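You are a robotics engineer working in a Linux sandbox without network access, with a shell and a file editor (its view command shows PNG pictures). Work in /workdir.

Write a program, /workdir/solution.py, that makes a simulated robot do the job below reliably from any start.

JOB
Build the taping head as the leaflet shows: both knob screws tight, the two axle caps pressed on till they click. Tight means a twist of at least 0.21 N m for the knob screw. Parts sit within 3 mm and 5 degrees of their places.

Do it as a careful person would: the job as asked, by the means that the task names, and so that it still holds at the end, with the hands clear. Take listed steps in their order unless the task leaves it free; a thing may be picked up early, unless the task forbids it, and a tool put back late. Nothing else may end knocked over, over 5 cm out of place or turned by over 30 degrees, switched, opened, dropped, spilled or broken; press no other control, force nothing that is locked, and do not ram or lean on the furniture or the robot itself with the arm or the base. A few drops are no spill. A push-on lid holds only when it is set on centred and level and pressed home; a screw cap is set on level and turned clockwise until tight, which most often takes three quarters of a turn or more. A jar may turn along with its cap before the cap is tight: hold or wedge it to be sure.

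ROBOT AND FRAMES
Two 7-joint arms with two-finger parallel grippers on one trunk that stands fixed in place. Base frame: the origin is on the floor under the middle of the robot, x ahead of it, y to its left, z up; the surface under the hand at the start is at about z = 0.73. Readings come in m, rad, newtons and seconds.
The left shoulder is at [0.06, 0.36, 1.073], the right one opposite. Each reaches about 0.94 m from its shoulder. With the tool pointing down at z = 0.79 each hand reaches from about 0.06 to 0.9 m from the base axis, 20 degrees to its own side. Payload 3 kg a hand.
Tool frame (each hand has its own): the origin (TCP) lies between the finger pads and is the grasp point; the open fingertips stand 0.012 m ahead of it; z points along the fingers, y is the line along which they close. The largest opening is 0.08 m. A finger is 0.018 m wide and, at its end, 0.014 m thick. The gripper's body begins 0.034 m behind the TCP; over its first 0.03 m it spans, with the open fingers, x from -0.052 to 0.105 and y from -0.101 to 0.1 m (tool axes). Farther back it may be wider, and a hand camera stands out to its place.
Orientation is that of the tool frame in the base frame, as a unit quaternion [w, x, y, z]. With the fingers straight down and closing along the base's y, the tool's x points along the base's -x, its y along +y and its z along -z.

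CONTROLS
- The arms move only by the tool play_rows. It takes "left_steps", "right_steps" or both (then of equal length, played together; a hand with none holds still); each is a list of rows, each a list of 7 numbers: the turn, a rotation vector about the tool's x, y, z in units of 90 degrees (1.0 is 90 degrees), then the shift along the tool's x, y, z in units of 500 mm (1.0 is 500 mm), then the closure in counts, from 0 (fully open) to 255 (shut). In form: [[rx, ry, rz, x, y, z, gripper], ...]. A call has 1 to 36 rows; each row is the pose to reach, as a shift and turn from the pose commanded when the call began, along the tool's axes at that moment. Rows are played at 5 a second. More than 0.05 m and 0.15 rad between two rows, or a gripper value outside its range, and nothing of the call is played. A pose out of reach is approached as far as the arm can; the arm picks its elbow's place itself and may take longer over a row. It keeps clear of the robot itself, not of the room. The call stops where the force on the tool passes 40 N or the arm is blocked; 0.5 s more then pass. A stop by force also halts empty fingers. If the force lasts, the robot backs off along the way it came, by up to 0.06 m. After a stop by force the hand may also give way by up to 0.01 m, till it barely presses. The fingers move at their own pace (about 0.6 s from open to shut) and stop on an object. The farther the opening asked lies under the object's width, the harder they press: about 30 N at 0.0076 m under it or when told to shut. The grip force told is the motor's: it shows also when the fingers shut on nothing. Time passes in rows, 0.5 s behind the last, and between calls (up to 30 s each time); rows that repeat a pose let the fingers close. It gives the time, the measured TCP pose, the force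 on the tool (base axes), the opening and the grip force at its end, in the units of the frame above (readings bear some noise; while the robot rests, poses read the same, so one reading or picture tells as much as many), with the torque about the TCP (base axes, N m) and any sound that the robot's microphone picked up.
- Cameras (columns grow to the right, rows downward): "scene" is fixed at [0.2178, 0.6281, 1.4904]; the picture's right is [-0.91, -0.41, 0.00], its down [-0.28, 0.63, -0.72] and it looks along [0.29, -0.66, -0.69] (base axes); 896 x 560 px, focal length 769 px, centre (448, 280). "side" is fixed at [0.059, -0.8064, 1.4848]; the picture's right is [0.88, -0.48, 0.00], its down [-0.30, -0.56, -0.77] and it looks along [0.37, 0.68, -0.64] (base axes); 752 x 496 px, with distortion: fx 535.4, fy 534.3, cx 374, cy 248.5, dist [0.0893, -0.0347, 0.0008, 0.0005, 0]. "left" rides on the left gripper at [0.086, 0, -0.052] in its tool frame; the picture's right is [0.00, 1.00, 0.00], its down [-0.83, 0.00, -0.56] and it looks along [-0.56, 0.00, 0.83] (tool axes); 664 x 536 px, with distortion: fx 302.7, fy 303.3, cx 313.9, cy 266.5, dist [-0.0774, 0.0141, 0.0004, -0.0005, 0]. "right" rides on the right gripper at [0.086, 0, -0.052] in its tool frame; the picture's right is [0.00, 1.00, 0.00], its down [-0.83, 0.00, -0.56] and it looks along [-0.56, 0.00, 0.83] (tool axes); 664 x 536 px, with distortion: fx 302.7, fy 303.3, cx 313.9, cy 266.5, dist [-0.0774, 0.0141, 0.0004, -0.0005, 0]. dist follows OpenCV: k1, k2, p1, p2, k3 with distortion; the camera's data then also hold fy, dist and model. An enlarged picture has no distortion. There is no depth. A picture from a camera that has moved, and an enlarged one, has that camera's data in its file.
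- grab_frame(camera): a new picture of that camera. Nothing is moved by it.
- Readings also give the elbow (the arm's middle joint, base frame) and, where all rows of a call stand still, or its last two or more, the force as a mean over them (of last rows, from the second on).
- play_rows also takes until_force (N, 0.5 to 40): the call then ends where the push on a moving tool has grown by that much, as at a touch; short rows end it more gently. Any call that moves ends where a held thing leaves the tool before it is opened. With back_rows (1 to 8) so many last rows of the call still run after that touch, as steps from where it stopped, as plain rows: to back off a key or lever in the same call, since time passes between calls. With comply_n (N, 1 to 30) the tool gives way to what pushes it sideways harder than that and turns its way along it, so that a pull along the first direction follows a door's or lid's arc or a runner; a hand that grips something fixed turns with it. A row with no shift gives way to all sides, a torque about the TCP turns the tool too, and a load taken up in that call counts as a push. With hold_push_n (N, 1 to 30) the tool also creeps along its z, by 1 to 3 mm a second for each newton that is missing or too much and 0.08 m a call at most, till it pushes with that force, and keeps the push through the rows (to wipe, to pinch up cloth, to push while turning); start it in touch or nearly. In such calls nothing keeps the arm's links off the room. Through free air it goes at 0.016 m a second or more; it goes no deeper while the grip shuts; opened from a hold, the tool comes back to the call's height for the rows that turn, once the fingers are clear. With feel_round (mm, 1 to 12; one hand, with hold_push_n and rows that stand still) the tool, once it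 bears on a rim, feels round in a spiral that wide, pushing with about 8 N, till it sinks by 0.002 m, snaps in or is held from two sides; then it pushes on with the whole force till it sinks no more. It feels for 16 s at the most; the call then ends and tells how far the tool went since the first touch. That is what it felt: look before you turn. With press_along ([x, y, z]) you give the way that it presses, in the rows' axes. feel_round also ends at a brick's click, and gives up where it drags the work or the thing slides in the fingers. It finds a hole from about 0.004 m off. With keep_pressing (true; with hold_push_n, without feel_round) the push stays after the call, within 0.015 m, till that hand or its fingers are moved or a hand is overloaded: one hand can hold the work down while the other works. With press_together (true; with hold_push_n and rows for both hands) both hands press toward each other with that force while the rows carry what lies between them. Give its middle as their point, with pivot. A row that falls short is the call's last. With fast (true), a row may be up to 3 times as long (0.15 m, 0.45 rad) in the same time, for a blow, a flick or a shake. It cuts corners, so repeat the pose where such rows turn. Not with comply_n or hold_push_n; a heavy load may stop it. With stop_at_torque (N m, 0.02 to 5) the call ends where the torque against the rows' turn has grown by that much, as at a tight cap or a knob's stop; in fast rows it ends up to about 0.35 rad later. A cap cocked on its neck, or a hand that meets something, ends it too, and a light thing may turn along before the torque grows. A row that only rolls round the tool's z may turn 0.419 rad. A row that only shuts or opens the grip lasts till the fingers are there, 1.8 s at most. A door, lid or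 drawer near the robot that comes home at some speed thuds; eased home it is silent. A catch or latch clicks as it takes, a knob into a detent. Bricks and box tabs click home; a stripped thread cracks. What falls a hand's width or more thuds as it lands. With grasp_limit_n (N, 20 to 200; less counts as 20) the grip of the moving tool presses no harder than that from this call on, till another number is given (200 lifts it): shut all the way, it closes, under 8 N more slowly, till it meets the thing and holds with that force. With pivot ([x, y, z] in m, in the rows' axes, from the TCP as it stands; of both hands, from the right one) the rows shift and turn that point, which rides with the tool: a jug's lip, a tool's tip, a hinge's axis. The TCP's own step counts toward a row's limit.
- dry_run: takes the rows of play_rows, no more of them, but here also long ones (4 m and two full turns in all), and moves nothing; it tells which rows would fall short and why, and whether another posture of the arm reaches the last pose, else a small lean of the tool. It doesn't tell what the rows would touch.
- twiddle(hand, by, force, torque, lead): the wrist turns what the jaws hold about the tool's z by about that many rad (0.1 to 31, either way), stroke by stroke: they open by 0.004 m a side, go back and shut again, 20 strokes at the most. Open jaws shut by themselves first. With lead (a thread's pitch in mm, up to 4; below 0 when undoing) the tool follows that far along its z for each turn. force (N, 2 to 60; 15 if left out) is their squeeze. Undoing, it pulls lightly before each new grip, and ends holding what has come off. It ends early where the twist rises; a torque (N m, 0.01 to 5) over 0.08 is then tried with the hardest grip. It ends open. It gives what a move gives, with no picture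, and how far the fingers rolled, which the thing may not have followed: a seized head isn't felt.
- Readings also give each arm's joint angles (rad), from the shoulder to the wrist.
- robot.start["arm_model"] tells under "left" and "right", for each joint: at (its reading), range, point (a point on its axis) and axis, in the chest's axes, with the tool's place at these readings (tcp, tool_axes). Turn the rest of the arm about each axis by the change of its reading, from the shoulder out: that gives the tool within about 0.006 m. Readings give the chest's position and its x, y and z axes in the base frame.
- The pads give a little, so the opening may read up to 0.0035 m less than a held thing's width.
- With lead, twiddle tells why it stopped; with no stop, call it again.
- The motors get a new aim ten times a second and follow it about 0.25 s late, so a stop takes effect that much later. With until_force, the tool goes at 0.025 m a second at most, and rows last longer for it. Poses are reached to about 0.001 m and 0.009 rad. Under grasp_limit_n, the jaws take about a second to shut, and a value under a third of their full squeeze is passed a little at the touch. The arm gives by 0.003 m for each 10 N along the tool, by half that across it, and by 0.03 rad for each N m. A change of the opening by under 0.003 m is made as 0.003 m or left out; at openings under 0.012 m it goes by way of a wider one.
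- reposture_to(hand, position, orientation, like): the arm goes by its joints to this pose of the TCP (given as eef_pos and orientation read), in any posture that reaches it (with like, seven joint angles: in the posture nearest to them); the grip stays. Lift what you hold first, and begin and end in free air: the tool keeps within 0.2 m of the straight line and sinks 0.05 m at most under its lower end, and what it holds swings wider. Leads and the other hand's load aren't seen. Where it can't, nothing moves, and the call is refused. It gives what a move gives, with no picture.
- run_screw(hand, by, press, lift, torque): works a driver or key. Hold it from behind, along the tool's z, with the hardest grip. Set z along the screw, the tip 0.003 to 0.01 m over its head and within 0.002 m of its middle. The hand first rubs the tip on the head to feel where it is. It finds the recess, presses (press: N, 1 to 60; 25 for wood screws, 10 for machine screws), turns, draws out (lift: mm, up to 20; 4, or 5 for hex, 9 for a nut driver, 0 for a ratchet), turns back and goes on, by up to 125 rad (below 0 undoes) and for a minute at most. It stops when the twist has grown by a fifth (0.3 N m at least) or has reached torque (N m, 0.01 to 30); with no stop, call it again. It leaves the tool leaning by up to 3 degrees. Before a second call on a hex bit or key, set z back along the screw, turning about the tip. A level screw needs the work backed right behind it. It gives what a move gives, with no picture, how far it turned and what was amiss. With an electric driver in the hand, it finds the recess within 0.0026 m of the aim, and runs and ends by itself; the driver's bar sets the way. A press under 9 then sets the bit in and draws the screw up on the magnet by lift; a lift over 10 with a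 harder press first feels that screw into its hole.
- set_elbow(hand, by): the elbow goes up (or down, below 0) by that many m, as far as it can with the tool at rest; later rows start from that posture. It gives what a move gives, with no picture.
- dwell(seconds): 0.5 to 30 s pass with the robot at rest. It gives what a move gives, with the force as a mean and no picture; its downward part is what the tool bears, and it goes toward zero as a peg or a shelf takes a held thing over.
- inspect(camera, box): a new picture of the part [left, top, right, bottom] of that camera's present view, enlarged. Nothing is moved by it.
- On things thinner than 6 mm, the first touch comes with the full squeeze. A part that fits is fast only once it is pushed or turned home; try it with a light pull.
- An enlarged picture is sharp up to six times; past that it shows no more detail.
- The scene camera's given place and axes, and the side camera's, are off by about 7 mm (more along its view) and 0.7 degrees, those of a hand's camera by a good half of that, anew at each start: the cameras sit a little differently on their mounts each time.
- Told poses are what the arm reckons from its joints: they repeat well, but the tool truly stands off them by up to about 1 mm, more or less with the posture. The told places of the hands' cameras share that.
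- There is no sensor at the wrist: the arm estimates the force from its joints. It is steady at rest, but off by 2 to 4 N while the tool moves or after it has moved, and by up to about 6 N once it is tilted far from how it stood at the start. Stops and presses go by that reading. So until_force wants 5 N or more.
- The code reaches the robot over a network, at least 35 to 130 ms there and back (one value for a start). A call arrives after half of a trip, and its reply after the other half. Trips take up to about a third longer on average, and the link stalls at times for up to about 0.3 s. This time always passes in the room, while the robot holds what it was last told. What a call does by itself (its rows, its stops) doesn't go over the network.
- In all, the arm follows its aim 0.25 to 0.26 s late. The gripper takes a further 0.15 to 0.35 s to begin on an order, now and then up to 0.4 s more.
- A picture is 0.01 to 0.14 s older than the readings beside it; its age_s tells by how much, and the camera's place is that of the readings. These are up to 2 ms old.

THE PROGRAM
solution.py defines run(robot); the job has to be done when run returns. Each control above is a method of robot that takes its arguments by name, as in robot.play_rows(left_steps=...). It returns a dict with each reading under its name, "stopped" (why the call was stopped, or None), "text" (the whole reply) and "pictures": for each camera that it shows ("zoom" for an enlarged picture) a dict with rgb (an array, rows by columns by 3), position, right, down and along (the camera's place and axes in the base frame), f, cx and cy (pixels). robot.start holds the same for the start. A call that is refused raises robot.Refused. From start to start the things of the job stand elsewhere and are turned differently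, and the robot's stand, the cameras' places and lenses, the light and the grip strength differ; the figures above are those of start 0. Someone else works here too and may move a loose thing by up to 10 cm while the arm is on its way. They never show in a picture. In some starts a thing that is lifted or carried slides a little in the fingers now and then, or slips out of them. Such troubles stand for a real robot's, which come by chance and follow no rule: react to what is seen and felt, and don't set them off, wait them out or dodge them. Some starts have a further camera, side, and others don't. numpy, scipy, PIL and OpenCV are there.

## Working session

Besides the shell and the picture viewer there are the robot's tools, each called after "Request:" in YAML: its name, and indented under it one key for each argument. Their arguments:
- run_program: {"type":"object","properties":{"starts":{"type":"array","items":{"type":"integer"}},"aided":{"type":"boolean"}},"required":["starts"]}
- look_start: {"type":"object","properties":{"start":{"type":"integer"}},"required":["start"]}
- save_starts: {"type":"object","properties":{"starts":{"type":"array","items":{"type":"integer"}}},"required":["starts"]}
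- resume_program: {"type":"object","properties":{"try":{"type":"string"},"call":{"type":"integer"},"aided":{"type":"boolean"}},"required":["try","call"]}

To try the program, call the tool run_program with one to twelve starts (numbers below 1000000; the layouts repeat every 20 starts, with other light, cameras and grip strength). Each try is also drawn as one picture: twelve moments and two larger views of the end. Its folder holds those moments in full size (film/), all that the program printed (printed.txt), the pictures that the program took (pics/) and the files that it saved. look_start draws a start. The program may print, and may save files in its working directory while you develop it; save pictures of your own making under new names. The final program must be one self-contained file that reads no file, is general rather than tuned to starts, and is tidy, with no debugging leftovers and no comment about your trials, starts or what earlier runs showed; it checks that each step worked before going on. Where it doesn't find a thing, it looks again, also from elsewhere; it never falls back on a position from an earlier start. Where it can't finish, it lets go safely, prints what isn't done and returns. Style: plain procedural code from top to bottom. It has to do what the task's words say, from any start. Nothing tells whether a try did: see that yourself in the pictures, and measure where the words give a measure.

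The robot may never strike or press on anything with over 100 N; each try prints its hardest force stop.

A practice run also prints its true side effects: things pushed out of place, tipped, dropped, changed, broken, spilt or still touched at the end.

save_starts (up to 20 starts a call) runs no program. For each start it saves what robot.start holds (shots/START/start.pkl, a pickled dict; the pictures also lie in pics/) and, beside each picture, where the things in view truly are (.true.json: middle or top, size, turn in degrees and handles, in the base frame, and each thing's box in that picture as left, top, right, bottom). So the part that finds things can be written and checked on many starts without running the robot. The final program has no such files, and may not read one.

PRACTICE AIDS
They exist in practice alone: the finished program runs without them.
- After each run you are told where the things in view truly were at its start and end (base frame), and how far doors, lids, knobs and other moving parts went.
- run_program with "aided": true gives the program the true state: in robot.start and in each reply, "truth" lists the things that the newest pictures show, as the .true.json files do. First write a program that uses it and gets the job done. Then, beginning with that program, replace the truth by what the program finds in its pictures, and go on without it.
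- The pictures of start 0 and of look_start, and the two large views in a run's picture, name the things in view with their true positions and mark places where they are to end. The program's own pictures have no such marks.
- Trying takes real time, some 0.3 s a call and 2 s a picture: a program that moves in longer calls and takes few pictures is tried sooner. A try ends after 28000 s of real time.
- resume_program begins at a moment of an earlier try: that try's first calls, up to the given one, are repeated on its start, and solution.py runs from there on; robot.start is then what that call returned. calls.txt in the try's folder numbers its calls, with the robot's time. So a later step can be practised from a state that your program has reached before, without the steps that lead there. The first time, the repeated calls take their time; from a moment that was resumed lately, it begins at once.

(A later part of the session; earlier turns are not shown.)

Request:
run_program:
  starts: [41,42,43,44,45,46,47,48]

```text
start 41: the program ran to its end; ended at 997 s after 559 calls; force stops 0; side effects: none; picture: runs/015_start41/film.png
truly, at the start (base frame, m): head frame middle [0.442, -0.01, 0.778], turned 91.0 degrees; spacer sleeve middle [0.423, 0.381, 0.764], turned -168.0 degrees; spacer sleeve middle [0.567, 0.071, 0.764], turned 18.0 degrees; guide roller middle [0.554, 0.25, 0.763], turned 62.0 degrees; guide roller middle [0.603, -0.039, 0.763], turned -14.0 degrees; guide roller middle [0.703, 0.215, 0.763], turned 39.0 degrees; wiper roller middle [0.454, 0.325, 0.763], turned -173.0 degrees; press roller middle [0.478, 0.175, 0.758], turned 20.0 degrees; flanged bush middle [0.337, 0.025, 0.739], turned 26.0 degrees; flanged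 bush middle [0.367, 0.151, 0.739], turned -102.0 degrees; tape chute middle [0.348, 0.257, 0.763], turned 26.0 degrees; cover plate middle [0.376, -0.314, 0.746], turned -92.0 degrees; knob screw middle [0.542, -0.243, 0.74], turned -42.0 degrees; knob screw middle [0.575, -0.2, 0.74], turned -151.0 degrees; axle cap middle [0.599, 0.014, 0.738], turned 147.0 degrees; axle cap middle [0.461, -0.163, 0.738], turned -30.0 degrees
truly, at the end (base frame, m): head frame middle [0.442, -0.011, 0.778], turned 91.0 degrees; spacer sleeve middle [0.393, 0.087, 0.777], turned 145.0 degrees; spacer sleeve middle [0.491, -0.108, 0.777], turned -66.0 degrees; guide roller middle [0.401, -0.1, 0.776], turned 22.0 degrees; guide roller middle [0.398, -0.024, 0.776], turned -63.0 degrees; guide roller middle [0.448, -0.067, 0.776], turned -68.0 degrees; wiper roller middle [0.478, 0.081, 0.776], turned 158.0 degrees; press roller middle [0.431, 0.033, 0.777], turned 5.0 degrees; flanged bush middle [0.431, 0.032, 0.752], turned -45.0 degrees; flanged bush middle [0.431, 0.033, 0.801], turned -50.0 degrees; tape chute middle [0.486, -0.013, 0.776], turned 91.0 degrees; cover plate middle [0.442, -0.011, 0.826], turned 91.0 degrees; knob screw middle [0.392, 0.086, 0.821], turned -12.0 degrees; knob screw middle [0.491, -0.108, 0.821], turned -131.0 degrees; axle cap middle [0.431, 0.033, 0.825], turned 98.0 degrees; axle cap middle [0.478, 0.081, 0.825], turned -23.0 degrees

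start 42: the program ran to its end; ended at 466 s after 391 calls; force stops 0; side effects: none; picture: runs/015_start42/film.png
truly, at the start (base frame, m): head frame middle [0.401, -0.082, 0.778], turned -87.0 degrees; spacer sleeve middle [0.511, -0.221, 0.764], turned -172.0 degrees; spacer sleeve middle [0.56, 0.13, 0.764], turned -13.0 degrees; guide roller middle [0.41, 0.148, 0.763], turned -124.0 degrees; guide roller middle [0.539, -0.021, 0.763], turned -128.0 degrees; guide roller middle [0.254, 0.141, 0.763], turned -73.0 degrees; wiper roller middle [0.265, 0.228, 0.763], turned -46.0 degrees; press roller middle [0.466, 0.238, 0.758], turned 113.0 degrees; flanged bush middle [0.482, 0.104, 0.739], turned 131.0 degrees; flanged bush middle [0.288, 0.091, 0.739], turned -80.0 degrees; tape chute middle [0.267, -0.051, 0.763], turned -104.0 degrees; cover plate middle [0.311, -0.401, 0.746], turned -97.0 degrees; knob screw middle [0.539, -0.16, 0.74], turned 59.0 degrees; knob screw middle [0.438, -0.267, 0.74], turned -169.0 degrees; axle cap middle [0.522, -0.31, 0.738], turned -166.0 degrees; axle cap middle [0.411, -0.552, 0.738], turned -36.0 degrees
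truly, at the end (base frame, m): head frame middle [0.401, -0.082, 0.778], turned -87.0 degrees; spacer sleeve middle [0.511, -0.221, 0.764], turned -172.0 degrees; spacer sleeve middle [0.56, 0.13, 0.764], turned -13.0 degrees; guide roller middle [0.438, 0.009, 0.776], turned -141.0 degrees; guide roller middle [0.444, -0.067, 0.776], turned -86.0 degrees; guide roller middle [0.254, 0.141, 0.763], turned -73.0 degrees; wiper roller middle [0.265, 0.228, 0.763], turned -46.0 degrees; press roller middle [0.413, -0.125, 0.777], turned 107.0 degrees; flanged bush middle [0.413, -0.125, 0.752], turned 99.0 degrees; flanged bush middle [0.413, -0.125, 0.801], turned -94.0 degrees; tape chute middle [0.267, -0.051, 0.763], turned -104.0 degrees; cover plate middle [0.311, -0.401, 0.746], turned -97.0 degrees; knob screw middle [0.539, -0.16, 0.74], turned 59.0 degrees; knob screw middle [0.438, -0.267, 0.74], turned -169.0 degrees; axle cap middle [0.522, -0.31, 0.738], turned -166.0 degrees; axle cap middle [0.411, -0.552, 0.738], turned -36.0 degrees
Stopped: row 9 steps farther than a row can; nothing moved
Not fitted: guide roller, wiper roller, tape chute, spacer sleeve, spacer sleeve, cover plate, knob screw, knob screw, axle cap, axle cap

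start 43: the program ran to its end; ended at 1158 s after 705 calls; force stops 0; side effects: none; picture: runs/015_start43/film.png
truly, at the start (base frame, m): head frame middle [0.65, -0.05, 0.778], turned -90.0 degrees; spacer sleeve middle [0.782, 0.264, 0.764], turned -68.0 degrees; spacer sleeve middle [0.728, 0.175, 0.764], turned 151.0 degrees; guide roller middle [0.639, 0.257, 0.763], turned 127.0 degrees; guide roller middle [0.534, 0.052, 0.763], turned -9.0 degrees; guide roller middle [0.581, 0.185, 0.763], turned -4.0 degrees; wiper roller middle [0.576, 0.109, 0.763], turned -162.0 degrees; press roller middle [0.553, 0.272, 0.758], turned -41.0 degrees; flanged bush middle [0.711, 0.392, 0.739], turned 153.0 degrees; flanged bush middle [0.63, 0.207, 0.739], turned -94.0 degrees; tape chute middle [0.68, 0.105, 0.763], turned 10.0 degrees; cover plate middle [0.601, -0.327, 0.746], turned -90.0 degrees; knob screw middle [0.537, -0.046, 0.74], turned 179.0 degrees; knob screw middle [0.745, -0.118, 0.74], turned -90.0 degrees; axle cap middle [0.829, -0.217, 0.738], turned -50.0 degrees; axle cap middle [0.502, -0.315, 0.738], turned -44.0 degrees
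truly, at the end (base frame, m): head frame middle [0.65, -0.05, 0.778], turned -90.0 degrees; spacer sleeve middle [0.698, -0.149, 0.777], turned -68.0 degrees; spacer sleeve middle [0.602, 0.047, 0.777], turned 148.0 degrees; guide roller middle [0.692, 0.037, 0.776], turned 101.0 degrees; guide roller middle [0.644, 0.006, 0.776], turned -92.0 degrees; guide roller middle [0.694, -0.039, 0.776], turned -11.0 degrees; wiper roller middle [0.612, -0.142, 0.776], turned -171.0 degrees; press roller middle [0.66, -0.095, 0.777], turned -154.0 degrees; flanged bush middle [0.66, -0.095, 0.752], turned -134.0 degrees; flanged bush middle [0.66, -0.095, 0.801], turned 170.0 degrees; tape chute middle [0.605, -0.048, 0.776], turned -90.0 degrees; cover plate middle [0.65, -0.051, 0.826], turned -90.0 degrees; knob screw middle [0.602, 0.048, 0.821], turned 170.0 degrees; knob screw middle [0.698, -0.148, 0.821], turned -140.0 degrees; axle cap middle [0.612, -0.142, 0.825], turned 16.0 degrees; axle cap middle [0.66, -0.094, 0.825], turned -29.0 degrees

start 44: the program ran to its end; ended at 1204 s after 755 calls; force stops 0; side effects: none; picture: runs/015_start44/film.png
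truly, at the start (base frame, m): head frame middle [0.585, -0.044, 0.778], turned 82.0 degrees; spacer sleeve middle [0.529, 0.116, 0.764], turned 45.0 degrees; spacer sleeve middle [0.397, 0.322, 0.764], turned 113.0 degrees; guide roller middle [0.372, 0.223, 0.763], turned 67.0 degrees; guide roller middle [0.443, -0.155, 0.763], turned -118.0 degrees; guide roller middle [0.527, 0.185, 0.763], turned -168.0 degrees; wiper roller middle [0.608, 0.298, 0.763], turned 139.0 degrees; press roller middle [0.615, 0.217, 0.758], turned -106.0 degrees; flanged bush middle [0.461, 0.155, 0.739], turned -25.0 degrees; flanged bush middle [0.377, 0.108, 0.739], turned -78.0 degrees; tape chute middle [0.453, -0.022, 0.763], turned -51.0 degrees; cover plate middle [0.441, -0.349, 0.746], turned -89.0 degrees; knob screw middle [0.387, -0.168, 0.74], turned 58.0 degrees; knob screw middle [0.673, -0.372, 0.74], turned -39.0 degrees; axle cap middle [0.428, 0.052, 0.738], turned -136.0 degrees; axle cap middle [0.379, -0.056, 0.738], turned -148.0 degrees
truly, at the end (base frame, m): head frame middle [0.585, -0.044, 0.778], turned 82.0 degrees; spacer sleeve middle [0.618, -0.148, 0.777], turned 23.0 degrees; spacer sleeve middle [0.551, 0.059, 0.777], turned 86.0 degrees; guide roller middle [0.582, -0.101, 0.776], turned 58.0 degrees; guide roller middle [0.539, -0.05, 0.776], turned -96.0 degrees; guide roller middle [0.53, -0.126, 0.776], turned 170.0 degrees; wiper roller middle [0.635, 0.041, 0.776], turned 60.0 degrees; press roller middle [0.581, 0.001, 0.777], turned -141.0 degrees; flanged bush middle [0.581, 0.001, 0.752], turned -107.0 degrees; flanged bush middle [0.581, 0.001, 0.801], turned -69.0 degrees; tape chute middle [0.629, -0.053, 0.776], turned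 82.0 degrees; cover plate middle [0.584, -0.045, 0.826], turned 82.0 degrees; knob screw middle [0.551, 0.06, 0.821], turned -166.0 degrees; knob screw middle [0.618, -0.148, 0.821], turned 117.0 degrees; axle cap middle [0.635, 0.041, 0.825], turned -175.0 degrees; axle cap middle [0.581, 0.001, 0.825], turned -153.0 degrees

start 45: the program ran to its end; ended at 411 s after 339 calls; force stops 0; side effects: none; picture: runs/015_start45/film.png
truly, at the start (base frame, m): head frame middle [0.56, -0.11, 0.778], turned 87.0 degrees; spacer sleeve middle [0.567, 0.215, 0.764], turned -45.0 degrees; spacer sleeve middle [0.472, 0.141, 0.764], turned 78.0 degrees; guide roller middle [0.399, -0.222, 0.763], turned -106.0 degrees; guide roller middle [0.415, -0.133, 0.763], turned -122.0 degrees; guide roller middle [0.548, 0.075, 0.763], turned 122.0 degrees; wiper roller middle [0.543, 0.135, 0.763], turned -56.0 degrees; press roller middle [0.643, 0.054, 0.758], turned 76.0 degrees; flanged bush middle [0.44, 0.249, 0.739], turned -101.0 degrees; flanged bush middle [0.459, 0.076, 0.739], turned -57.0 degrees; tape chute middle [0.538, 0.315, 0.763], turned 135.0 degrees; cover plate middle [0.457, -0.408, 0.746], turned -102.0 degrees; knob screw middle [0.701, -0.243, 0.74], turned 12.0 degrees; knob screw middle [0.706, -0.437, 0.74], turned 77.0 degrees; axle cap middle [0.608, -0.272, 0.738], turned 174.0 degrees; axle cap middle [0.669, -0.475, 0.738], turned 69.0 degrees
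truly, at the end (base frame, m): head frame middle [0.56, -0.11, 0.778], turned 87.0 degrees; spacer sleeve middle [0.567, 0.215, 0.764], turned -45.0 degrees; spacer sleeve middle [0.472, 0.141, 0.764], turned 78.0 degrees; guide roller middle [0.514, -0.196, 0.776], turned -94.0 degrees; guide roller middle [0.563, -0.166, 0.776], turned -67.0 degrees; guide roller middle [0.515, -0.12, 0.776], turned 104.0 degrees; wiper roller middle [0.602, -0.02, 0.776], turned -83.0 degrees; press roller middle [0.552, -0.066, 0.777], turned 66.0 degrees; flanged bush middle [0.552, -0.066, 0.752], turned -9.0 degrees; flanged bush middle [0.552, -0.066, 0.801], turned -12.0 degrees; tape chute middle [0.568, 0.345, 0.741], turned 134.0 degrees; cover plate middle [0.457, -0.408, 0.746], turned -102.0 degrees; knob screw middle [0.701, -0.243, 0.74], turned 12.0 degrees; knob screw middle [0.706, -0.437, 0.74], turned 77.0 degrees; axle cap middle [0.608, -0.272, 0.738], turned 174.0 degrees; axle cap middle [0.669, -0.475, 0.738], turned 69.0 degrees
Stopped: the tape chute was not found again
Not fitted: tape chute, spacer sleeve, spacer sleeve, cover plate, knob screw, knob screw, axle cap, axle cap

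start 46: the program ran to its end; ended at 851 s after 454 calls; force stops 0; side effects: none; picture: runs/015_start46/film.png
truly, at the start (base frame, m): head frame middle [0.408, -0.049, 0.778], turned -90.0 degrees; spacer sleeve middle [0.565, -0.075, 0.764], turned -133.0 degrees; spacer sleeve middle [0.426, 0.397, 0.764], turned -134.0 degrees; guide roller middle [0.509, 0.227, 0.763], turned -2.0 degrees; guide roller middle [0.551, 0.212, 0.763], turned -93.0 degrees; guide roller middle [0.258, -0.03, 0.763], turned 103.0 degrees; wiper roller middle [0.402, 0.127, 0.763], turned 178.0 degrees; press roller middle [0.292, -0.095, 0.758], turned 174.0 degrees; flanged bush middle [0.46, 0.108, 0.739], turned 127.0 degrees; flanged bush middle [0.356, 0.239, 0.739], turned -128.0 degrees; tape chute middle [0.32, 0.127, 0.763], turned -147.0 degrees; cover plate middle [0.287, -0.312, 0.746], turned -90.0 degrees; knob screw middle [0.469, -0.443, 0.74], turned 26.0 degrees; knob screw middle [0.439, -0.191, 0.74], turned -165.0 degrees; axle cap middle [0.224, -0.167, 0.738], turned -47.0 degrees; axle cap middle [0.557, 0.0, 0.738], turned 114.0 degrees
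truly, at the end (base frame, m): head frame middle [0.407, -0.049, 0.778], turned -90.0 degrees; spacer sleeve middle [0.456, -0.147, 0.777], turned 127.0 degrees; spacer sleeve middle [0.359, 0.049, 0.777], turned 173.0 degrees; guide roller middle [0.449, 0.039, 0.776], turned -53.0 degrees; guide roller middle [0.451, -0.037, 0.776], turned -150.0 degrees; guide roller middle [0.401, 0.006, 0.776], turned 144.0 degrees; wiper roller middle [0.369, -0.141, 0.776], turned 147.0 degrees; press roller middle [0.418, -0.093, 0.777], turned 99.0 degrees; flanged bush middle [0.418, -0.093, 0.752], turned 5.0 degrees; flanged bush middle [0.417, -0.093, 0.801], turned 177.0 degrees; tape chute middle [0.362, -0.047, 0.776], turned -90.0 degrees; cover plate middle [0.407, -0.05, 0.826], turned -90.0 degrees; knob screw middle [0.455, -0.147, 0.821], turned 128.0 degrees; knob screw middle [0.359, 0.049, 0.821], turned 27.0 degrees; axle cap middle [0.224, -0.167, 0.738], turned -47.0 degrees; axle cap middle [0.557, 0.0, 0.738], turned 114.0 degrees
Stopped: row 9 steps farther than a row can; nothing moved
Not fitted: axle cap, axle cap

start 47: the program ran to its end; ended at 962 s after 513 calls; force stops 1, the hardest at 40 N; side effects: none; picture: runs/015_start47/film.png
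truly, at the start (base frame, m): head frame middle [0.489, -0.042, 0.778], turned -18.0 degrees; spacer sleeve middle [0.29, 0.155, 0.764], turned 88.0 degrees; spacer sleeve middle [0.503, 0.257, 0.764], turned -4.0 degrees; guide roller middle [0.359, 0.378, 0.763], turned 115.0 degrees; guide roller middle [0.428, 0.204, 0.763], turned 111.0 degrees; guide roller middle [0.342, 0.195, 0.763], turned 99.0 degrees; wiper roller middle [0.573, 0.281, 0.763], turned 48.0 degrees; press roller middle [0.557, 0.115, 0.758], turned 25.0 degrees; flanged bush middle [0.321, -0.072, 0.739], turned -65.0 degrees; flanged bush middle [0.333, 0.144, 0.739], turned -88.0 degrees; tape chute middle [0.403, 0.129, 0.763], turned 129.0 degrees; cover plate middle [0.383, -0.408, 0.746], turned 104.0 degrees; knob screw middle [0.593, -0.286, 0.74], turned 136.0 degrees; knob screw middle [0.591, -0.381, 0.74], turned -160.0 degrees; axle cap middle [0.584, -0.203, 0.738], turned -63.0 degrees; axle cap middle [0.323, -0.177, 0.738], turned 113.0 degrees
truly, at the end (base frame, m): head frame middle [0.489, -0.042, 0.778], turned -18.0 degrees; spacer sleeve middle [0.597, -0.027, 0.777], turned 33.0 degrees; spacer sleeve middle [0.38, -0.058, 0.777], turned -42.0 degrees; guide roller middle [0.433, -0.031, 0.776], turned 44.0 degrees; guide roller middle [0.491, 0.003, 0.776], turned 98.0 degrees; guide roller middle [0.418, 0.025, 0.776], turned 83.0 degrees; wiper roller middle [0.564, -0.107, 0.776], turned 3.0 degrees; press roller middle [0.534, -0.046, 0.777], turned -15.0 degrees; flanged bush middle [0.534, -0.046, 0.752], turned -20.0 degrees; flanged bush middle [0.534, -0.046, 0.801], turned 103.0 degrees; tape chute middle [0.473, -0.084, 0.776], turned -18.0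 degrees; cover plate middle [0.489, -0.042, 0.826], turned -18.0 degrees; knob screw middle [0.597, -0.027, 0.821], turned 130.0 degrees; knob screw middle [0.381, -0.058, 0.821], turned 1.0 degrees; axle cap middle [0.534, -0.047, 0.825], turned -164.0 degrees; axle cap middle [0.564, -0.107, 0.825], turned 112.0 degrees

start 48: the program ran to its end; ended at 305 s after 230 calls; force stops 0; side effects: none; picture: runs/015_start48/film.png
truly, at the start (base frame, m): head frame middle [0.382, -0.18, 0.778], turned -87.0 degrees; spacer sleeve middle [0.466, 0.079, 0.764], turned -73.0 degrees; spacer sleeve middle [0.516, 0.026, 0.764], turned -171.0 degrees; guide roller middle [0.51, -0.26, 0.763], turned 22.0 degrees; guide roller middle [0.598, 0.15, 0.763], turned -156.0 degrees; guide roller middle [0.529, -0.159, 0.763], turned -42.0 degrees; wiper roller middle [0.32, 0.221, 0.763], turned 1.0 degrees; press roller middle [0.306, 0.037, 0.758], turned 2.0 degrees; flanged bush middle [0.435, 0.014, 0.739], turned 37.0 degrees; flanged bush middle [0.241, 0.115, 0.739], turned -81.0 degrees; tape chute middle [0.269, -0.037, 0.763], turned 79.0 degrees; cover plate middle [0.307, -0.54, 0.746], turned 94.0 degrees; knob screw middle [0.423, -0.471, 0.74], turned -13.0 degrees; knob screw middle [0.555, -0.474, 0.74], turned -76.0 degrees; axle cap middle [0.522, -0.404, 0.738], turned 39.0 degrees; axle cap middle [0.277, -0.219, 0.738], turned 115.0 degrees
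truly, at the end (base frame, m): head frame middle [0.382, -0.18, 0.778], turned -87.0 degrees; spacer sleeve middle [0.466, 0.079, 0.764], turned -73.0 degrees; spacer sleeve middle [0.516, 0.026, 0.764], turned -171.0 degrees; guide roller middle [0.51, -0.26, 0.763], turned 22.0 degrees; guide roller middle [0.425, -0.166, 0.776], turned 177.0 degrees; guide roller middle [0.42, -0.09, 0.776], turned -23.0 degrees; wiper roller middle [0.32, 0.221, 0.763], turned 1.0 degrees; press roller middle [0.393, -0.224, 0.777], turned -3.0 degrees; flanged bush middle [0.393, -0.224, 0.752], turned 126.0 degrees; flanged bush middle [0.393, -0.224, 0.801], turned -118.0 degrees; tape chute middle [0.269, -0.037, 0.763], turned 79.0 degrees; cover plate middle [0.307, -0.54, 0.746], turned 94.0 degrees; knob screw middle [0.423, -0.471, 0.74], turned -13.0 degrees; knob screw middle [0.555, -0.474, 0.74], turned -76.0 degrees; axle cap middle [0.522, -0.404, 0.738], turned 39.0 degrees; axle cap middle [0.277, -0.219, 0.738], turned 115.0 degrees
Stopped: no way was found to take the guide roller to its place
Not fitted: guide roller, wiper roller, tape chute, spacer sleeve, spacer sleeve, cover plate, knob screw, knob screw, axle cap, axle cap
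```

```bash
cd /workdir; N=30 python dev/sum.py 015
```

```text
##### 015_start41 [559 997s] end | 
  0 lower bush | [83 117s] play_rows {'until_force': 8} | stopped in row 3 (left hand): force | F [-0.3, -0.5, -0.6] M [-0.1, 0.02, 0.02] gap 0.0149 z 0.8427
  2 upper bush | [140 182s] play_rows {'until_force': 8} | stopped in row 8 (left hand): force | F [0.1, 1.8, 0.1] M [-0.28, 0.2, 0.03] gap 0.0287 z 0.8191
  6 wiper | [236 301s] play_rows {'until_force': 8} | stopped in row 3 (left hand): force | F [-0.2, 1.8, 1.6] M [-0.11, 0.06, -0.06] gap 0.033 z 0.8812
  7 chute | [271 349s] play_rows {'until_force': 8} | stopped in row 3 (right hand): force | F [0.5, -0.8, 0.1] M [0.17, 0.1, 0.1] gap 0.0208 z 0.8796
  8 sleeve | [300 384s] fit measure_grip sleeve share 0.92 n106 d[-2.1 0.2 1.7] r[-0.3 2. 0.1]
  9 sleeve | [330 424s] play_rows {'until_force': 8} | stopped in row 6 (left hand): force | F [-0.9, 1.8, -1.0] M [-0.04, 0.07, -0.02] gap 0.0211 z 0.8682
  10 plate | [359 464s] fit measure_thing plate share 0.13 n316 d[0.9 0.6 0.3] r[0. 0. 1.2]
  10 plate | [360 468s] > look_for right (plate@[ 0.376 -0.314 0.744])
  10 plate | [369 479s] find plate ['[ 0.325 -0.275 0.744] 1.62 t0']
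  10 plate | [369 479s] < take = False cpu1.0
  12 screw | [475 758s] fit measure_grip screw share 0.91 n123 d[ 0.2 -0.1 -0.8] r[ 0.3 -3.3 -0.3]
  13 cap | [524 952s] fit measure_grip cap share 0.94 n66 d[-1.9 0.1 1.1] r[-0. -1.1 -0. ]
  14 cap | [549 981s] fit measure_grip cap share 1.00 n57 d[-2.3 0.1 1.2] r[ 0.3 -0.6 -0.1]
  14 cap | [554 988s] play_rows {'until_force': 30} | heard: snap / stopped in row 3 (right hand): force | F [-2.1, 0.7, -1.9] M [0.37, -0.04, 0.26] gap 0.0168 z 0.8325
##### 015_start42 [391 466s] end | Stopped: row 9 steps farther than a row can; nothing moved / Not fitted: guide roller, wiper roller, tape chute, spacer sleeve, spacer sleeve, cover plate, knob screw, knob screw, axle cap, axle cap
  0 lower bush | [105 154s] fit measure_grip lower bush share 0.92 n122 d[ 1.4 -0.1 -1.2] r[-0.1 3.3 0. ]
  0 lower bush | [109 158s] play_rows {'until_force': 8} | stopped in row 2 (right hand): force | F [-0.3, -0.9, 0.0] M [0.13, -0.11, -0.03] gap 0.0147 z 0.8464
  0 lower bush | [118 167s] play_rows {'until_force': 8} | stopped in row 5 (right hand): force | F [-1.0, -3.5, -0.3] M [0.11, -0.18, 0.3] gap 0.0147 z 0.8337
  0 lower bush | [123 170s] fit measure_grip lower bush share 0.87 n107 d[ 1. 0.1 -1.5] r[ 0.2 3.5 -0.1]
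  0 lower bush | [125 172s] fit measure_grip lower bush share 0.92 n108 d[-0.7 -0.2 1.5] r[ 0.1 4.5 -0.1]
  0 lower bush | [127 175s] play_rows {'until_force': 8} | stopped in row 3 (right hand): force | F [-0.2, -1.3, -1.0] M [0.13, -0.13, 0.3] gap 0.0147 z 0.8438
  0 lower bush | [132 179s] fit measure_grip lower bush share 0.94 n109 d[ 0.3 0. -0.3] r[-0.1 2.5 0. ]
  0 lower bush | [136 183s] play_rows {'until_force': 8} | stopped in row 3 (right hand): force | F [-1.1, -1.5, -0.2] M [0.19, -0.27, 0.23] gap 0.0147 z 0.8437
  0 lower bush | [137 185s] < put = None cpu0.8
  0 lower bush | [137 185s] > set_aside right
  0 lower bush | [143 192s] play_rows {'until_force': 8} | stopped in row 4 (right hand): force | F [-0.7, -0.9, -0.3] M [0.16, -0.14, 0.03] gap 0.0147 z 0.7502
  0 lower bush | [163 215s] fit measure_grip lower bush share 0.91 n116 d[ 1.1 -0.1 -0.5] r[0. 3.6 0. ]
  0 lower bush | [167 219s] play_rows {'until_force': 8} | stopped in row 3 (right hand): force | F [-1.2, -0.2, -1.8] M [0.07, -0.06, 0.19] gap 0.0152 z 0.842
  0 lower bush | [172 223s] fit measure_grip lower bush share 0.89 n122 d[ 2.8 0.1 -3.1] r[ 0.2 0.3 -0. ]
  0 lower bush | [176 227s] play_rows {'until_force': 8} | stopped in row 2 (right hand): force | F [-0.2, -0.4, -1.5] M [0.07, -0.13, -0.06] gap 0.0152 z 0.844
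  0 lower bush | [181 230s] fit measure_grip lower bush share 0.92 n120 d[-0.1 0.1 -0.1] r[-0.2 3.2 0. ]
  0 lower bush | [185 234s] play_rows {'until_force': 8} | stopped in row 3 (right hand): force | F [-0.3, -0.9, -0.2] M [0.17, -0.19, 0.11] gap 0.0152 z 0.8438
  0 lower bush | [194 242s] play_rows {'until_force': 8} | stopped in row 2 (right hand): force | F [-0.7, 0.3, 0.3] M [-0.22, -0.15, 0.25] gap 0.0152 z 0.8438
  0 lower bush | [195 244s] < put = None cpu0.8
  0 lower bush | [195 244s] > set_aside right
  0 lower bush | [199 248s] fit measure_grip lower bush share 0.94 n125 d[-1.6 -0.1 2.4] r[-0.2 5.9 0. ]
  0 lower bush | [221 272s] fit measure_grip lower bush share 0.92 n116 d[ 1. -0.1 -0.4] r[0. 3.6 0. ]
  0 lower bush | [225 276s] play_rows {'until_force': 8} | stopped in row 3 (right hand): force | F [-1.0, -1.3, 0.4] M [0.03, 0.04, 0.1] gap 0.0152 z 0.8419
  0 lower bush | [230 280s] fit measure_grip lower bush share 0.90 n119 d[ 1.1 -0.1 -0.8] r[ 0.1 5.6 -0. ]
  0 lower bush | [234 284s] play_rows {'until_force': 8} | stopped in row 2 (right hand): force | F [-0.8, -0.6, 0.4] M [0.14, -0.03, 0.43] gap 0.0152 z 0.8437
  0 lower bush | [243 292s] play_rows {'until_force': 8} | stopped in row 3 (right hand): force | F [-1.6, 0.1, -0.8] M [0.06, -0.12, 0.09] gap 0.0152 z 0.8438
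  0 lower bush | [252 300s] play_rows {'until_force': 8} | stopped in row 2 (right hand): force | F [-0.2, -0.7, 1.8] M [0.15, -0.06, 0.29] gap 0.0152 z 0.8439
  0 lower bush | [253 302s] < put = None cpu0.9
  0 lower bush | [253 302s] > set_aside right
  0 lower bush | [259 309s] play_rows {'until_force': 8} | stopped in row 4 (right hand): force | F [-1.1, -0.8, 0.5] M [0.16, 0.08, 0.3] gap 0.0152 z 0.7493
  ... 34
##### 015_start43 [705 1158s] end | 
  0 lower bush | [83 114s] play_rows {'until_force': 8} | stopped in row 3 (left hand): force | F [-1.3, -0.3, -1.2] M [0.03, -0.09, 0.16] gap 0.0151 z 0.8437
  0 lower bush | [88 119s] fit measure_grip lower bush share 0.87 n125 d[ 0.5 0.1 -0.3] r[ 0. 2.3 -0. ]
  0 lower bush | [92 123s] play_rows {'until_force': 8} | stopped in row 3 (left hand): force | F [-2.3, -0.6, 0.9] M [0.07, -0.11, 0.11] gap 0.0151 z 0.8437
  0 lower bush | [101 132s] play_rows {'until_force': 8} | stopped in row 3 (left hand): force | F [-1.7, 0.2, -2.3] M [-0.08, -0.3, -0.1] gap 0.0151 z 0.8457
  0 lower bush | [110 140s] play_rows {'until_force': 8} | stopped in row 3 (left hand): force | F [-1.2, 0.6, -0.4] M [-0.1, 0.0, 0.02] gap 0.0151 z 0.8428
  0 lower bush | [111 142s] < put = None cpu0.9
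  0 lower bush | [111 142s] > set_aside left
  0 lower bush | [137 172s] fit measure_grip lower bush share 0.92 n123 d[ 1.3 0. -0.3] r[ 0.1 2.6 -0. ]
  0 lower bush | [141 177s] play_rows {'until_force': 8} | stopped in row 3 (left hand): force | F [-0.9, -2.1, -0.2] M [0.29, -0.01, 0.12] gap 0.0151 z 0.8448
  0 lower bush | [150 185s] play_rows {'until_force': 8} | stopped in row 4 (left hand): force | F [-1.8, 0.2, -1.2] M [-0.06, -0.16, 0.02] gap 0.0151 z 0.8426
  0 lower bush | [155 189s] fit measure_grip lower bush share 0.92 n112 d[ 0.6 0.1 -0.6] r[-0.1 4.1 0. ]
  0 lower bush | [159 193s] play_rows {'until_force': 8} | stopped in row 3 (left hand): force | F [-1.7, -0.9, 0.6] M [0.15, -0.17, 0.15] gap 0.0151 z 0.8428
  0 lower bush | [168 201s] play_rows {'until_force': 8} | stopped in row 3 (left hand): force | F [-1.6, 2.4, 0.1] M [0.03, 0.08, 0.04] gap 0.0151 z 0.8421
  0 lower bush | [169 203s] < put = None cpu0.8
  0 lower bush | [169 203s] > set_aside left
  0 lower bush | [195 234s] fit measure_grip lower bush share 0.89 n119 d[ 1.6 -0.1 -0.9] r[-0. 3.4 0. ]
  0 lower bush | [199 238s] play_rows {'until_force': 8} | stopped in row 2 (left hand): force | F [-1.9, -1.1, 1.3] M [0.11, -0.17, 0.04] gap 0.0148 z 0.8443
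  0 lower bush | [208 247s] play_rows {'until_force': 8} | stopped in row 2 (left hand): force | F [0.1, 0.0, 0.4] M [-0.01, 0.08, 0.04] gap 0.0148 z 0.8445
  0 lower bush | [217 255s] play_rows {'until_force': 8} | stopped in row 2 (left hand): force | F [-1.1, -0.5, 0.3] M [0.06, -0.07, -0.03] gap 0.0148 z 0.8441
  11 screw | [579 865s] fit measure_thing head share 0.69 n620 d[-0.2 -0.2 0.4] r[0.1 0.6 0.1]
  12 screw | [597 890s] fit measure_grip screw share 0.95 n99 d[-0.5 1.2 0.3] r[-0.5 2.5 0.5]
  13 cap | [670 1112s] fit measure_grip cap share 0.90 n61 d[-2.4 -0. 1.4] r[ 0.2 -1.4 0. ]
##### 015_start44 [755 1204s] end | 
  0 lower bush | [81 111s] fit measure_grip lower bush share 0.93 n117 d[ 0.5 0.1 -0.4] r[ 0. 2.1 -0. ]
  0 lower bush | [83 114s] play_rows {'until_force': 8} | stopped in row 3 (left hand): force | F [-0.9, 1.5, 0.0] M [-0.25, 0.0, -0.07] gap 0.0152 z 0.8419
  0 lower bush | [88 118s] fit measure_grip lower bush share 0.88 n117 d[ 1. 0. -0.6] r[0. 3.8 0. ]
  0 lower bush | [92 122s] play_rows {'until_force': 8} | stopped in row 3 (left hand): force | F [-1.1, 2.0, -0.5] M [-0.25, -0.08, -0.22] gap 0.0152 z 0.8419
  0 lower bush | [97 127s] fit measure_grip lower bush share 0.94 n120 d[ 0.8 0.1 -0.7] r[ 0.1 5.4 -0. ]
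  0 lower bush | [101 132s] play_rows {'until_force': 8} | stopped in row 3 (left hand): force | F [-1.2, 2.0, 0.3] M [-0.21, -0.1, -0.06] gap 0.0152 z 0.843
  0 lower bush | [106 136s] fit measure_grip lower bush share 0.81 n123 d[2. 0. 0.4] r[ 0.1 -4.5 -0. ]
  0 lower bush | [108 138s] fit measure_grip lower bush share 0.84 n128 d[-2.5 -0. 3.3] r[0. 3.7 0. ]
  2 upper bush | [154 192s] fit measure_grip upper bush share 0.98 n91 d[-0.1 0. 2.3] r[0.5 1.5 0.1]
  5 guide | [222 271s] play_rows {} | stopped in row 4 (left hand): the held thing left the tool; the commanded pose is now the measured one | F [0.3, 1.0, -0.1] M [-0.07, 0.08, 0.03] gap 0.0 z 0.8249
  5 guide | [225 276s] > look_for left (guide@[0.371 0.225 0.801])
  5 guide | [234 289s] find guide ['[0.37 0.224 0.764] 1.32 t0']
  5 guide | [234 289s] < take = False cpu0.5
  8 sleeve | [325 410s] fit measure_grip sleeve share 0.93 n107 d[-1.8 0.1 1.1] r[-0.3 2.4 -0. ]
  8 sleeve | [329 417s] play_rows {'until_force': 8} | stopped in row 17 (right hand): force | F [-0.1, 3.9, 0.7] M [-0.18, 0.24, 0.05] gap 0.0214 z 0.819
  11 screw | [417 536s] fit measure_grip screw share 0.85 n73 d[ 0.3 0.1 -1.4] r[-0.1 -5. -0.1]
  11 screw | [419 538s] fit measure_grip screw share 0.91 n70 d[ 0.3 -0. -0.7] r[ 0. -2.5 0. ]
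  11 screw | [449 574s] < put = None cpu0.6
  11 screw | [449 574s] > set_aside right
  11 screw | [458 585s] fit measure_thing screw share 0.45 n85 d[ 6.3 9.7 -0. ] r[-0. 0. 0.6]
  11 screw | [458 585s] > look_for right (screw@[ 0.4 -0.38 0.747])
  11 screw | [467 598s] find screw ['[ 0.403 -0.373 0.74 ] 1.53 t66']
  12 screw | [535 805s] fit measure_grip screw share 0.92 n72 d[ 0.3 0.1 -0.7] r[-0. -6.2 -0.1]
  12 screw | [567 842s] < put = None cpu0.5
  12 screw | [567 842s] > set_aside right
  12 screw | [576 853s] fit measure_thing screw share 0.11 n81 d[-6.4 1.8 -0. ] r[-0. -0. -0.]
  12 screw | [576 853s] > look_for right (screw@[ 0.4 -0.28 0.747])
  12 screw | [585 867s] find screw ['[ 0.411 -0.26 0.741] 1.00 t66']
  12 screw | [592 873s] fit measure_thing screw share 0.52 n134 d[ 1.2 -1.2 0. ] r[-0. 0. 4.1]
  12 screw | [592 873s] > look_for right (screw@[ 0.411 -0.26 0.741])
  ... 51
##### 015_start45 [339 411s] end | Stopped: the tape chute was not found again / Not fitted: tape chute, spacer sleeve, spacer sleeve, cover plate, knob screw, knob screw, axle cap, axle cap
  0 lower bush | [71 97s] fit measure_thing lower bush share 0.01 n171 d[1. 0.1 0. ] r[-0. 0. -0.]
  0 lower bush | [72 100s] > look_for left (lower bush@[0.44 0.249 0.739])
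  0 lower bush | [81 111s] find lower bush ['[0.423 0.157 0.739] 1.67 t0']
  0 lower bush | [81 111s] < take = False cpu0.5
  1 press | [126 161s] play_rows {'until_force': 8} | stopped in row 17 (left hand): force | F [-0.4, 0.1, -2.7] M [-0.08, -0.1, -0.05] gap 0.0473 z 0.8093
  7 chute | [271 324s] play_rows {} | stopped in row 5 (left hand): the held thing left the tool; the commanded pose is now the measured one | F [0.5, 0.5, -2.4] M [-0.03, 0.04, -0.08] gap 0.0 z 0.8403
  7 chute | [274 329s] > look_for left (chute@[0.537 0.315 0.817])
  7 chute | [283 341s] find chute []
  7 chute | [309 371s] find chute []
  7 chute | [337 404s] find chute []
##### 015_start46 [454 851s] end | Stopped: row 9 steps farther than a row can; nothing moved / Not fitted: axle cap, axle cap
  10 plate | [303 394s] dry left left hand would fall short: row 2, 3, 4 (row 2: the arm would meet the other arm; short by 0.051 m and 0.035 rad; another posture of the arm reaches the last po
  10 plate | [304 394s] dry left left hand would fall short: row 2, 3, 4 (row 2: the arm would meet the other arm; short by 0.051 m and 0.052 rad; another posture of the arm reaches the last po
  10 plate | [305 394s] dry left left hand would fall short: row 2, 3, 4 (row 2: the arm would meet the other arm; short by 0.062 m and 0.052 rad; no clear posture reaches the last pose from he
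  10 plate | [306 394s] dry left left hand would fall short: row 2, 3, 4 (row 2: the arm would meet the other arm; short by 0.041 m and 0.07 rad; another posture of the arm reaches the last pos
  10 plate | [307 394s] dry left left hand would fall short: row 2, 3, 4 (row 2: the arm would meet the other arm; short by 0.043 m and 0.105 rad; another posture of the arm reaches the last po
  10 plate | [310 401s] dry right right hand would fall short: row 3, 4, 5 (row 3: joint 2, 4 at its end (1 is at the shoulder); short by 0.079 m and 0.279 rad; another posture of the arm reache
  10 plate | [311 401s] dry right right hand would fall short: row 3, 4, 5 (row 3: joint 2, 4 at its end (1 is at the shoulder); short by 0.089 m and 0.332 rad; another posture of the arm reache
  10 plate | [312 401s] dry right right hand would fall short: row 3, 4, 5 (row 3: the arm would meet the robot's body; short by 0.066 m and 0.227 rad; no clear posture reaches the last pose fro
  10 plate | [313 401s] dry right right hand would fall short: row 3, 4, 5 (row 3: joint 2, 4 at its end (1 is at the shoulder); short by 0.091 m and 0.332 rad; another posture of the arm reache
  10 plate | [314 401s] dry right right hand would fall short: row 3, 4, 5 (row 3: joint 2, 4 at its end (1 is at the shoulder); short by 0.09 m and 0.332 rad; another posture of the arm reaches
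  10 plate | [315 401s] dry left left hand would fall short: row 5, 6, 7 (row 5: the arm would meet the other arm; short by 0.051 m and 0.087 rad; no clear posture reaches the last pose from he
  11 screw | [385 490s] fit measure_grip screw share 1.00 n95 d[-1.2 0.2 7.3] r[-0.2 -0.1 0. ]
  13 cap | [454 851s] REFUSED play_rows row 9 steps farther than a row can; nothing moved
##### 015_start47 [513 962s] end | 
  2 upper bush | [128 177s] fit measure_grip sleeve share 0.96 n104 d[-1.9 0.2 0.9] r[0.2 2.2 0. ]
  3 guide | [175 236s] fit measure_grip guide share 0.90 n104 d[-1.2 -0.1 0.9] r[ 0.1 2.3 -0. ]
  11 screw | [404 536s] play_rows {'until_force': 8} | stops so far: 1, the hardest at 40 N / stopped in row 6 (right hand): the force on the tool passed its limit at 40 N (the readings are from after the stop); the commanded pose is now the m
  13 cap | [478 916s] fit measure_grip cap share 1.00 n59 d[-1.9 -0.1 0.7] r[-0. -1.2 -0. ]
##### 015_start48 [230 305s] end | Stopped: no way was found to take the guide roller to its place / Not fitted: guide roller, wiper roller, tape chute, spacer sleeve, spacer sleeve, cover plate, knob screw, knob screw, axle cap, axle 
  0 lower bush | [105 151s] fit measure_grip lower bush share 0.91 n119 d[0.6 0.2 0.1] r[ 0.1 4. -0. ]
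  0 lower bush | [109 155s] play_rows {'until_force': 8} | stopped in row 3 (right hand): force | F [3.0, 2.5, 0.1] M [-0.17, 0.15, -0.11] gap 0.0149 z 0.8444
  0 lower bush | [118 166s] play_rows {'until_force': 8} | stopped in row 3 (right hand): force | F [1.4, 0.9, -0.7] M [-0.01, -0.05, -0.01] gap 0.0149 z 0.8429
  2 upper bush | [178 235s] fit seated upper bush share 0.68 n92 d[-0. -0.2 0.4] r[ 0.2 -0. -0. ]
```

```bash
cd /workdir && grep -n "measure_grip lower" runs/015_start43/log.txt | head -6; ls runs/015_start43/o00[78]* ; cat > dev/ov.py <<'E'
import sys,cv2,numpy as np
def crop(f,size=420):
    im=cv2.imread(f); m=(im[:,:,0]>200)&(im[:,:,1]<90)&(im[:,:,2]>200)
    ys,xs=np.nonzero(m)
    if len(xs)<5: return cv2.resize(im,(size,size))
    cx,cy=(xs.min()+xs.max())//2,(ys.min()+ys.max())//2; h=int(max(np.ptp(xs),np.ptp(ys))*0.62)+8
    im=cv2.copyMakeBorder(im,h,h,h,h,cv2.BORDER_CONSTANT)
    return cv2.resize(im[cy:cy+2*h,cx:cx+2*h],(size,size),interpolation=cv2.INTER_CUBIC)
ims=[crop(f) for f in sys.argv[1:]]; c=min(3,len(ims))
while len(ims)%c: ims.append(ims[0]*0)
cv2.imwrite('/workdir/dev/v.png',np.vstack([np.hstack(ims[i:i+c]) for i in range(0,len(ims),c)]))
E
python dev/ov.py $(ls runs/015_start43/o00[789]*lowerbush* | head -6)
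```

```text
25:[79 110s]   fit measure_grip lower bush share 0.93 n122 d[ 0.4  0.  -0. ] r[ 0.1  1.7 -0. ]
27:[81 111s]   fit measure_grip lower bush share 0.91 n124 d[ 0.6 -0.  -0.5] r[ 0.   1.6 -0. ]
31:[88 119s]   fit measure_grip lower bush share 0.87 n125 d[ 0.5  0.1 -0.3] r[ 0.   2.3 -0. ]
33:[90 120s]   fit measure_grip lower bush share 0.89 n124 d[ 0.  -0.1 -0.1] r[-0.   0.3  0. ]
37:[97 127s]   fit measure_grip lower bush share 0.83 n127 d[ 0.2 -0.2 -0.1] r[ 0.4  1.9 -0.1]
39:[99 129s]   fit measure_grip lower bush share 0.83 n127 d[ 0.5 -0.1 -0.2] r[ 0.1  0.8 -0. ]
runs/015_start43/o0071_lowerbush.jpg
runs/015_start43/o0079_head.jpg
runs/015_start43/o0079_lowerbush.jpg
runs/015_start43/o0081_head.jpg
runs/015_start43/o0081_lowerbush.jpg
runs/015_start43/o0088_head.jpg
runs/015_start43/o0088_lowerbush.jpg
```

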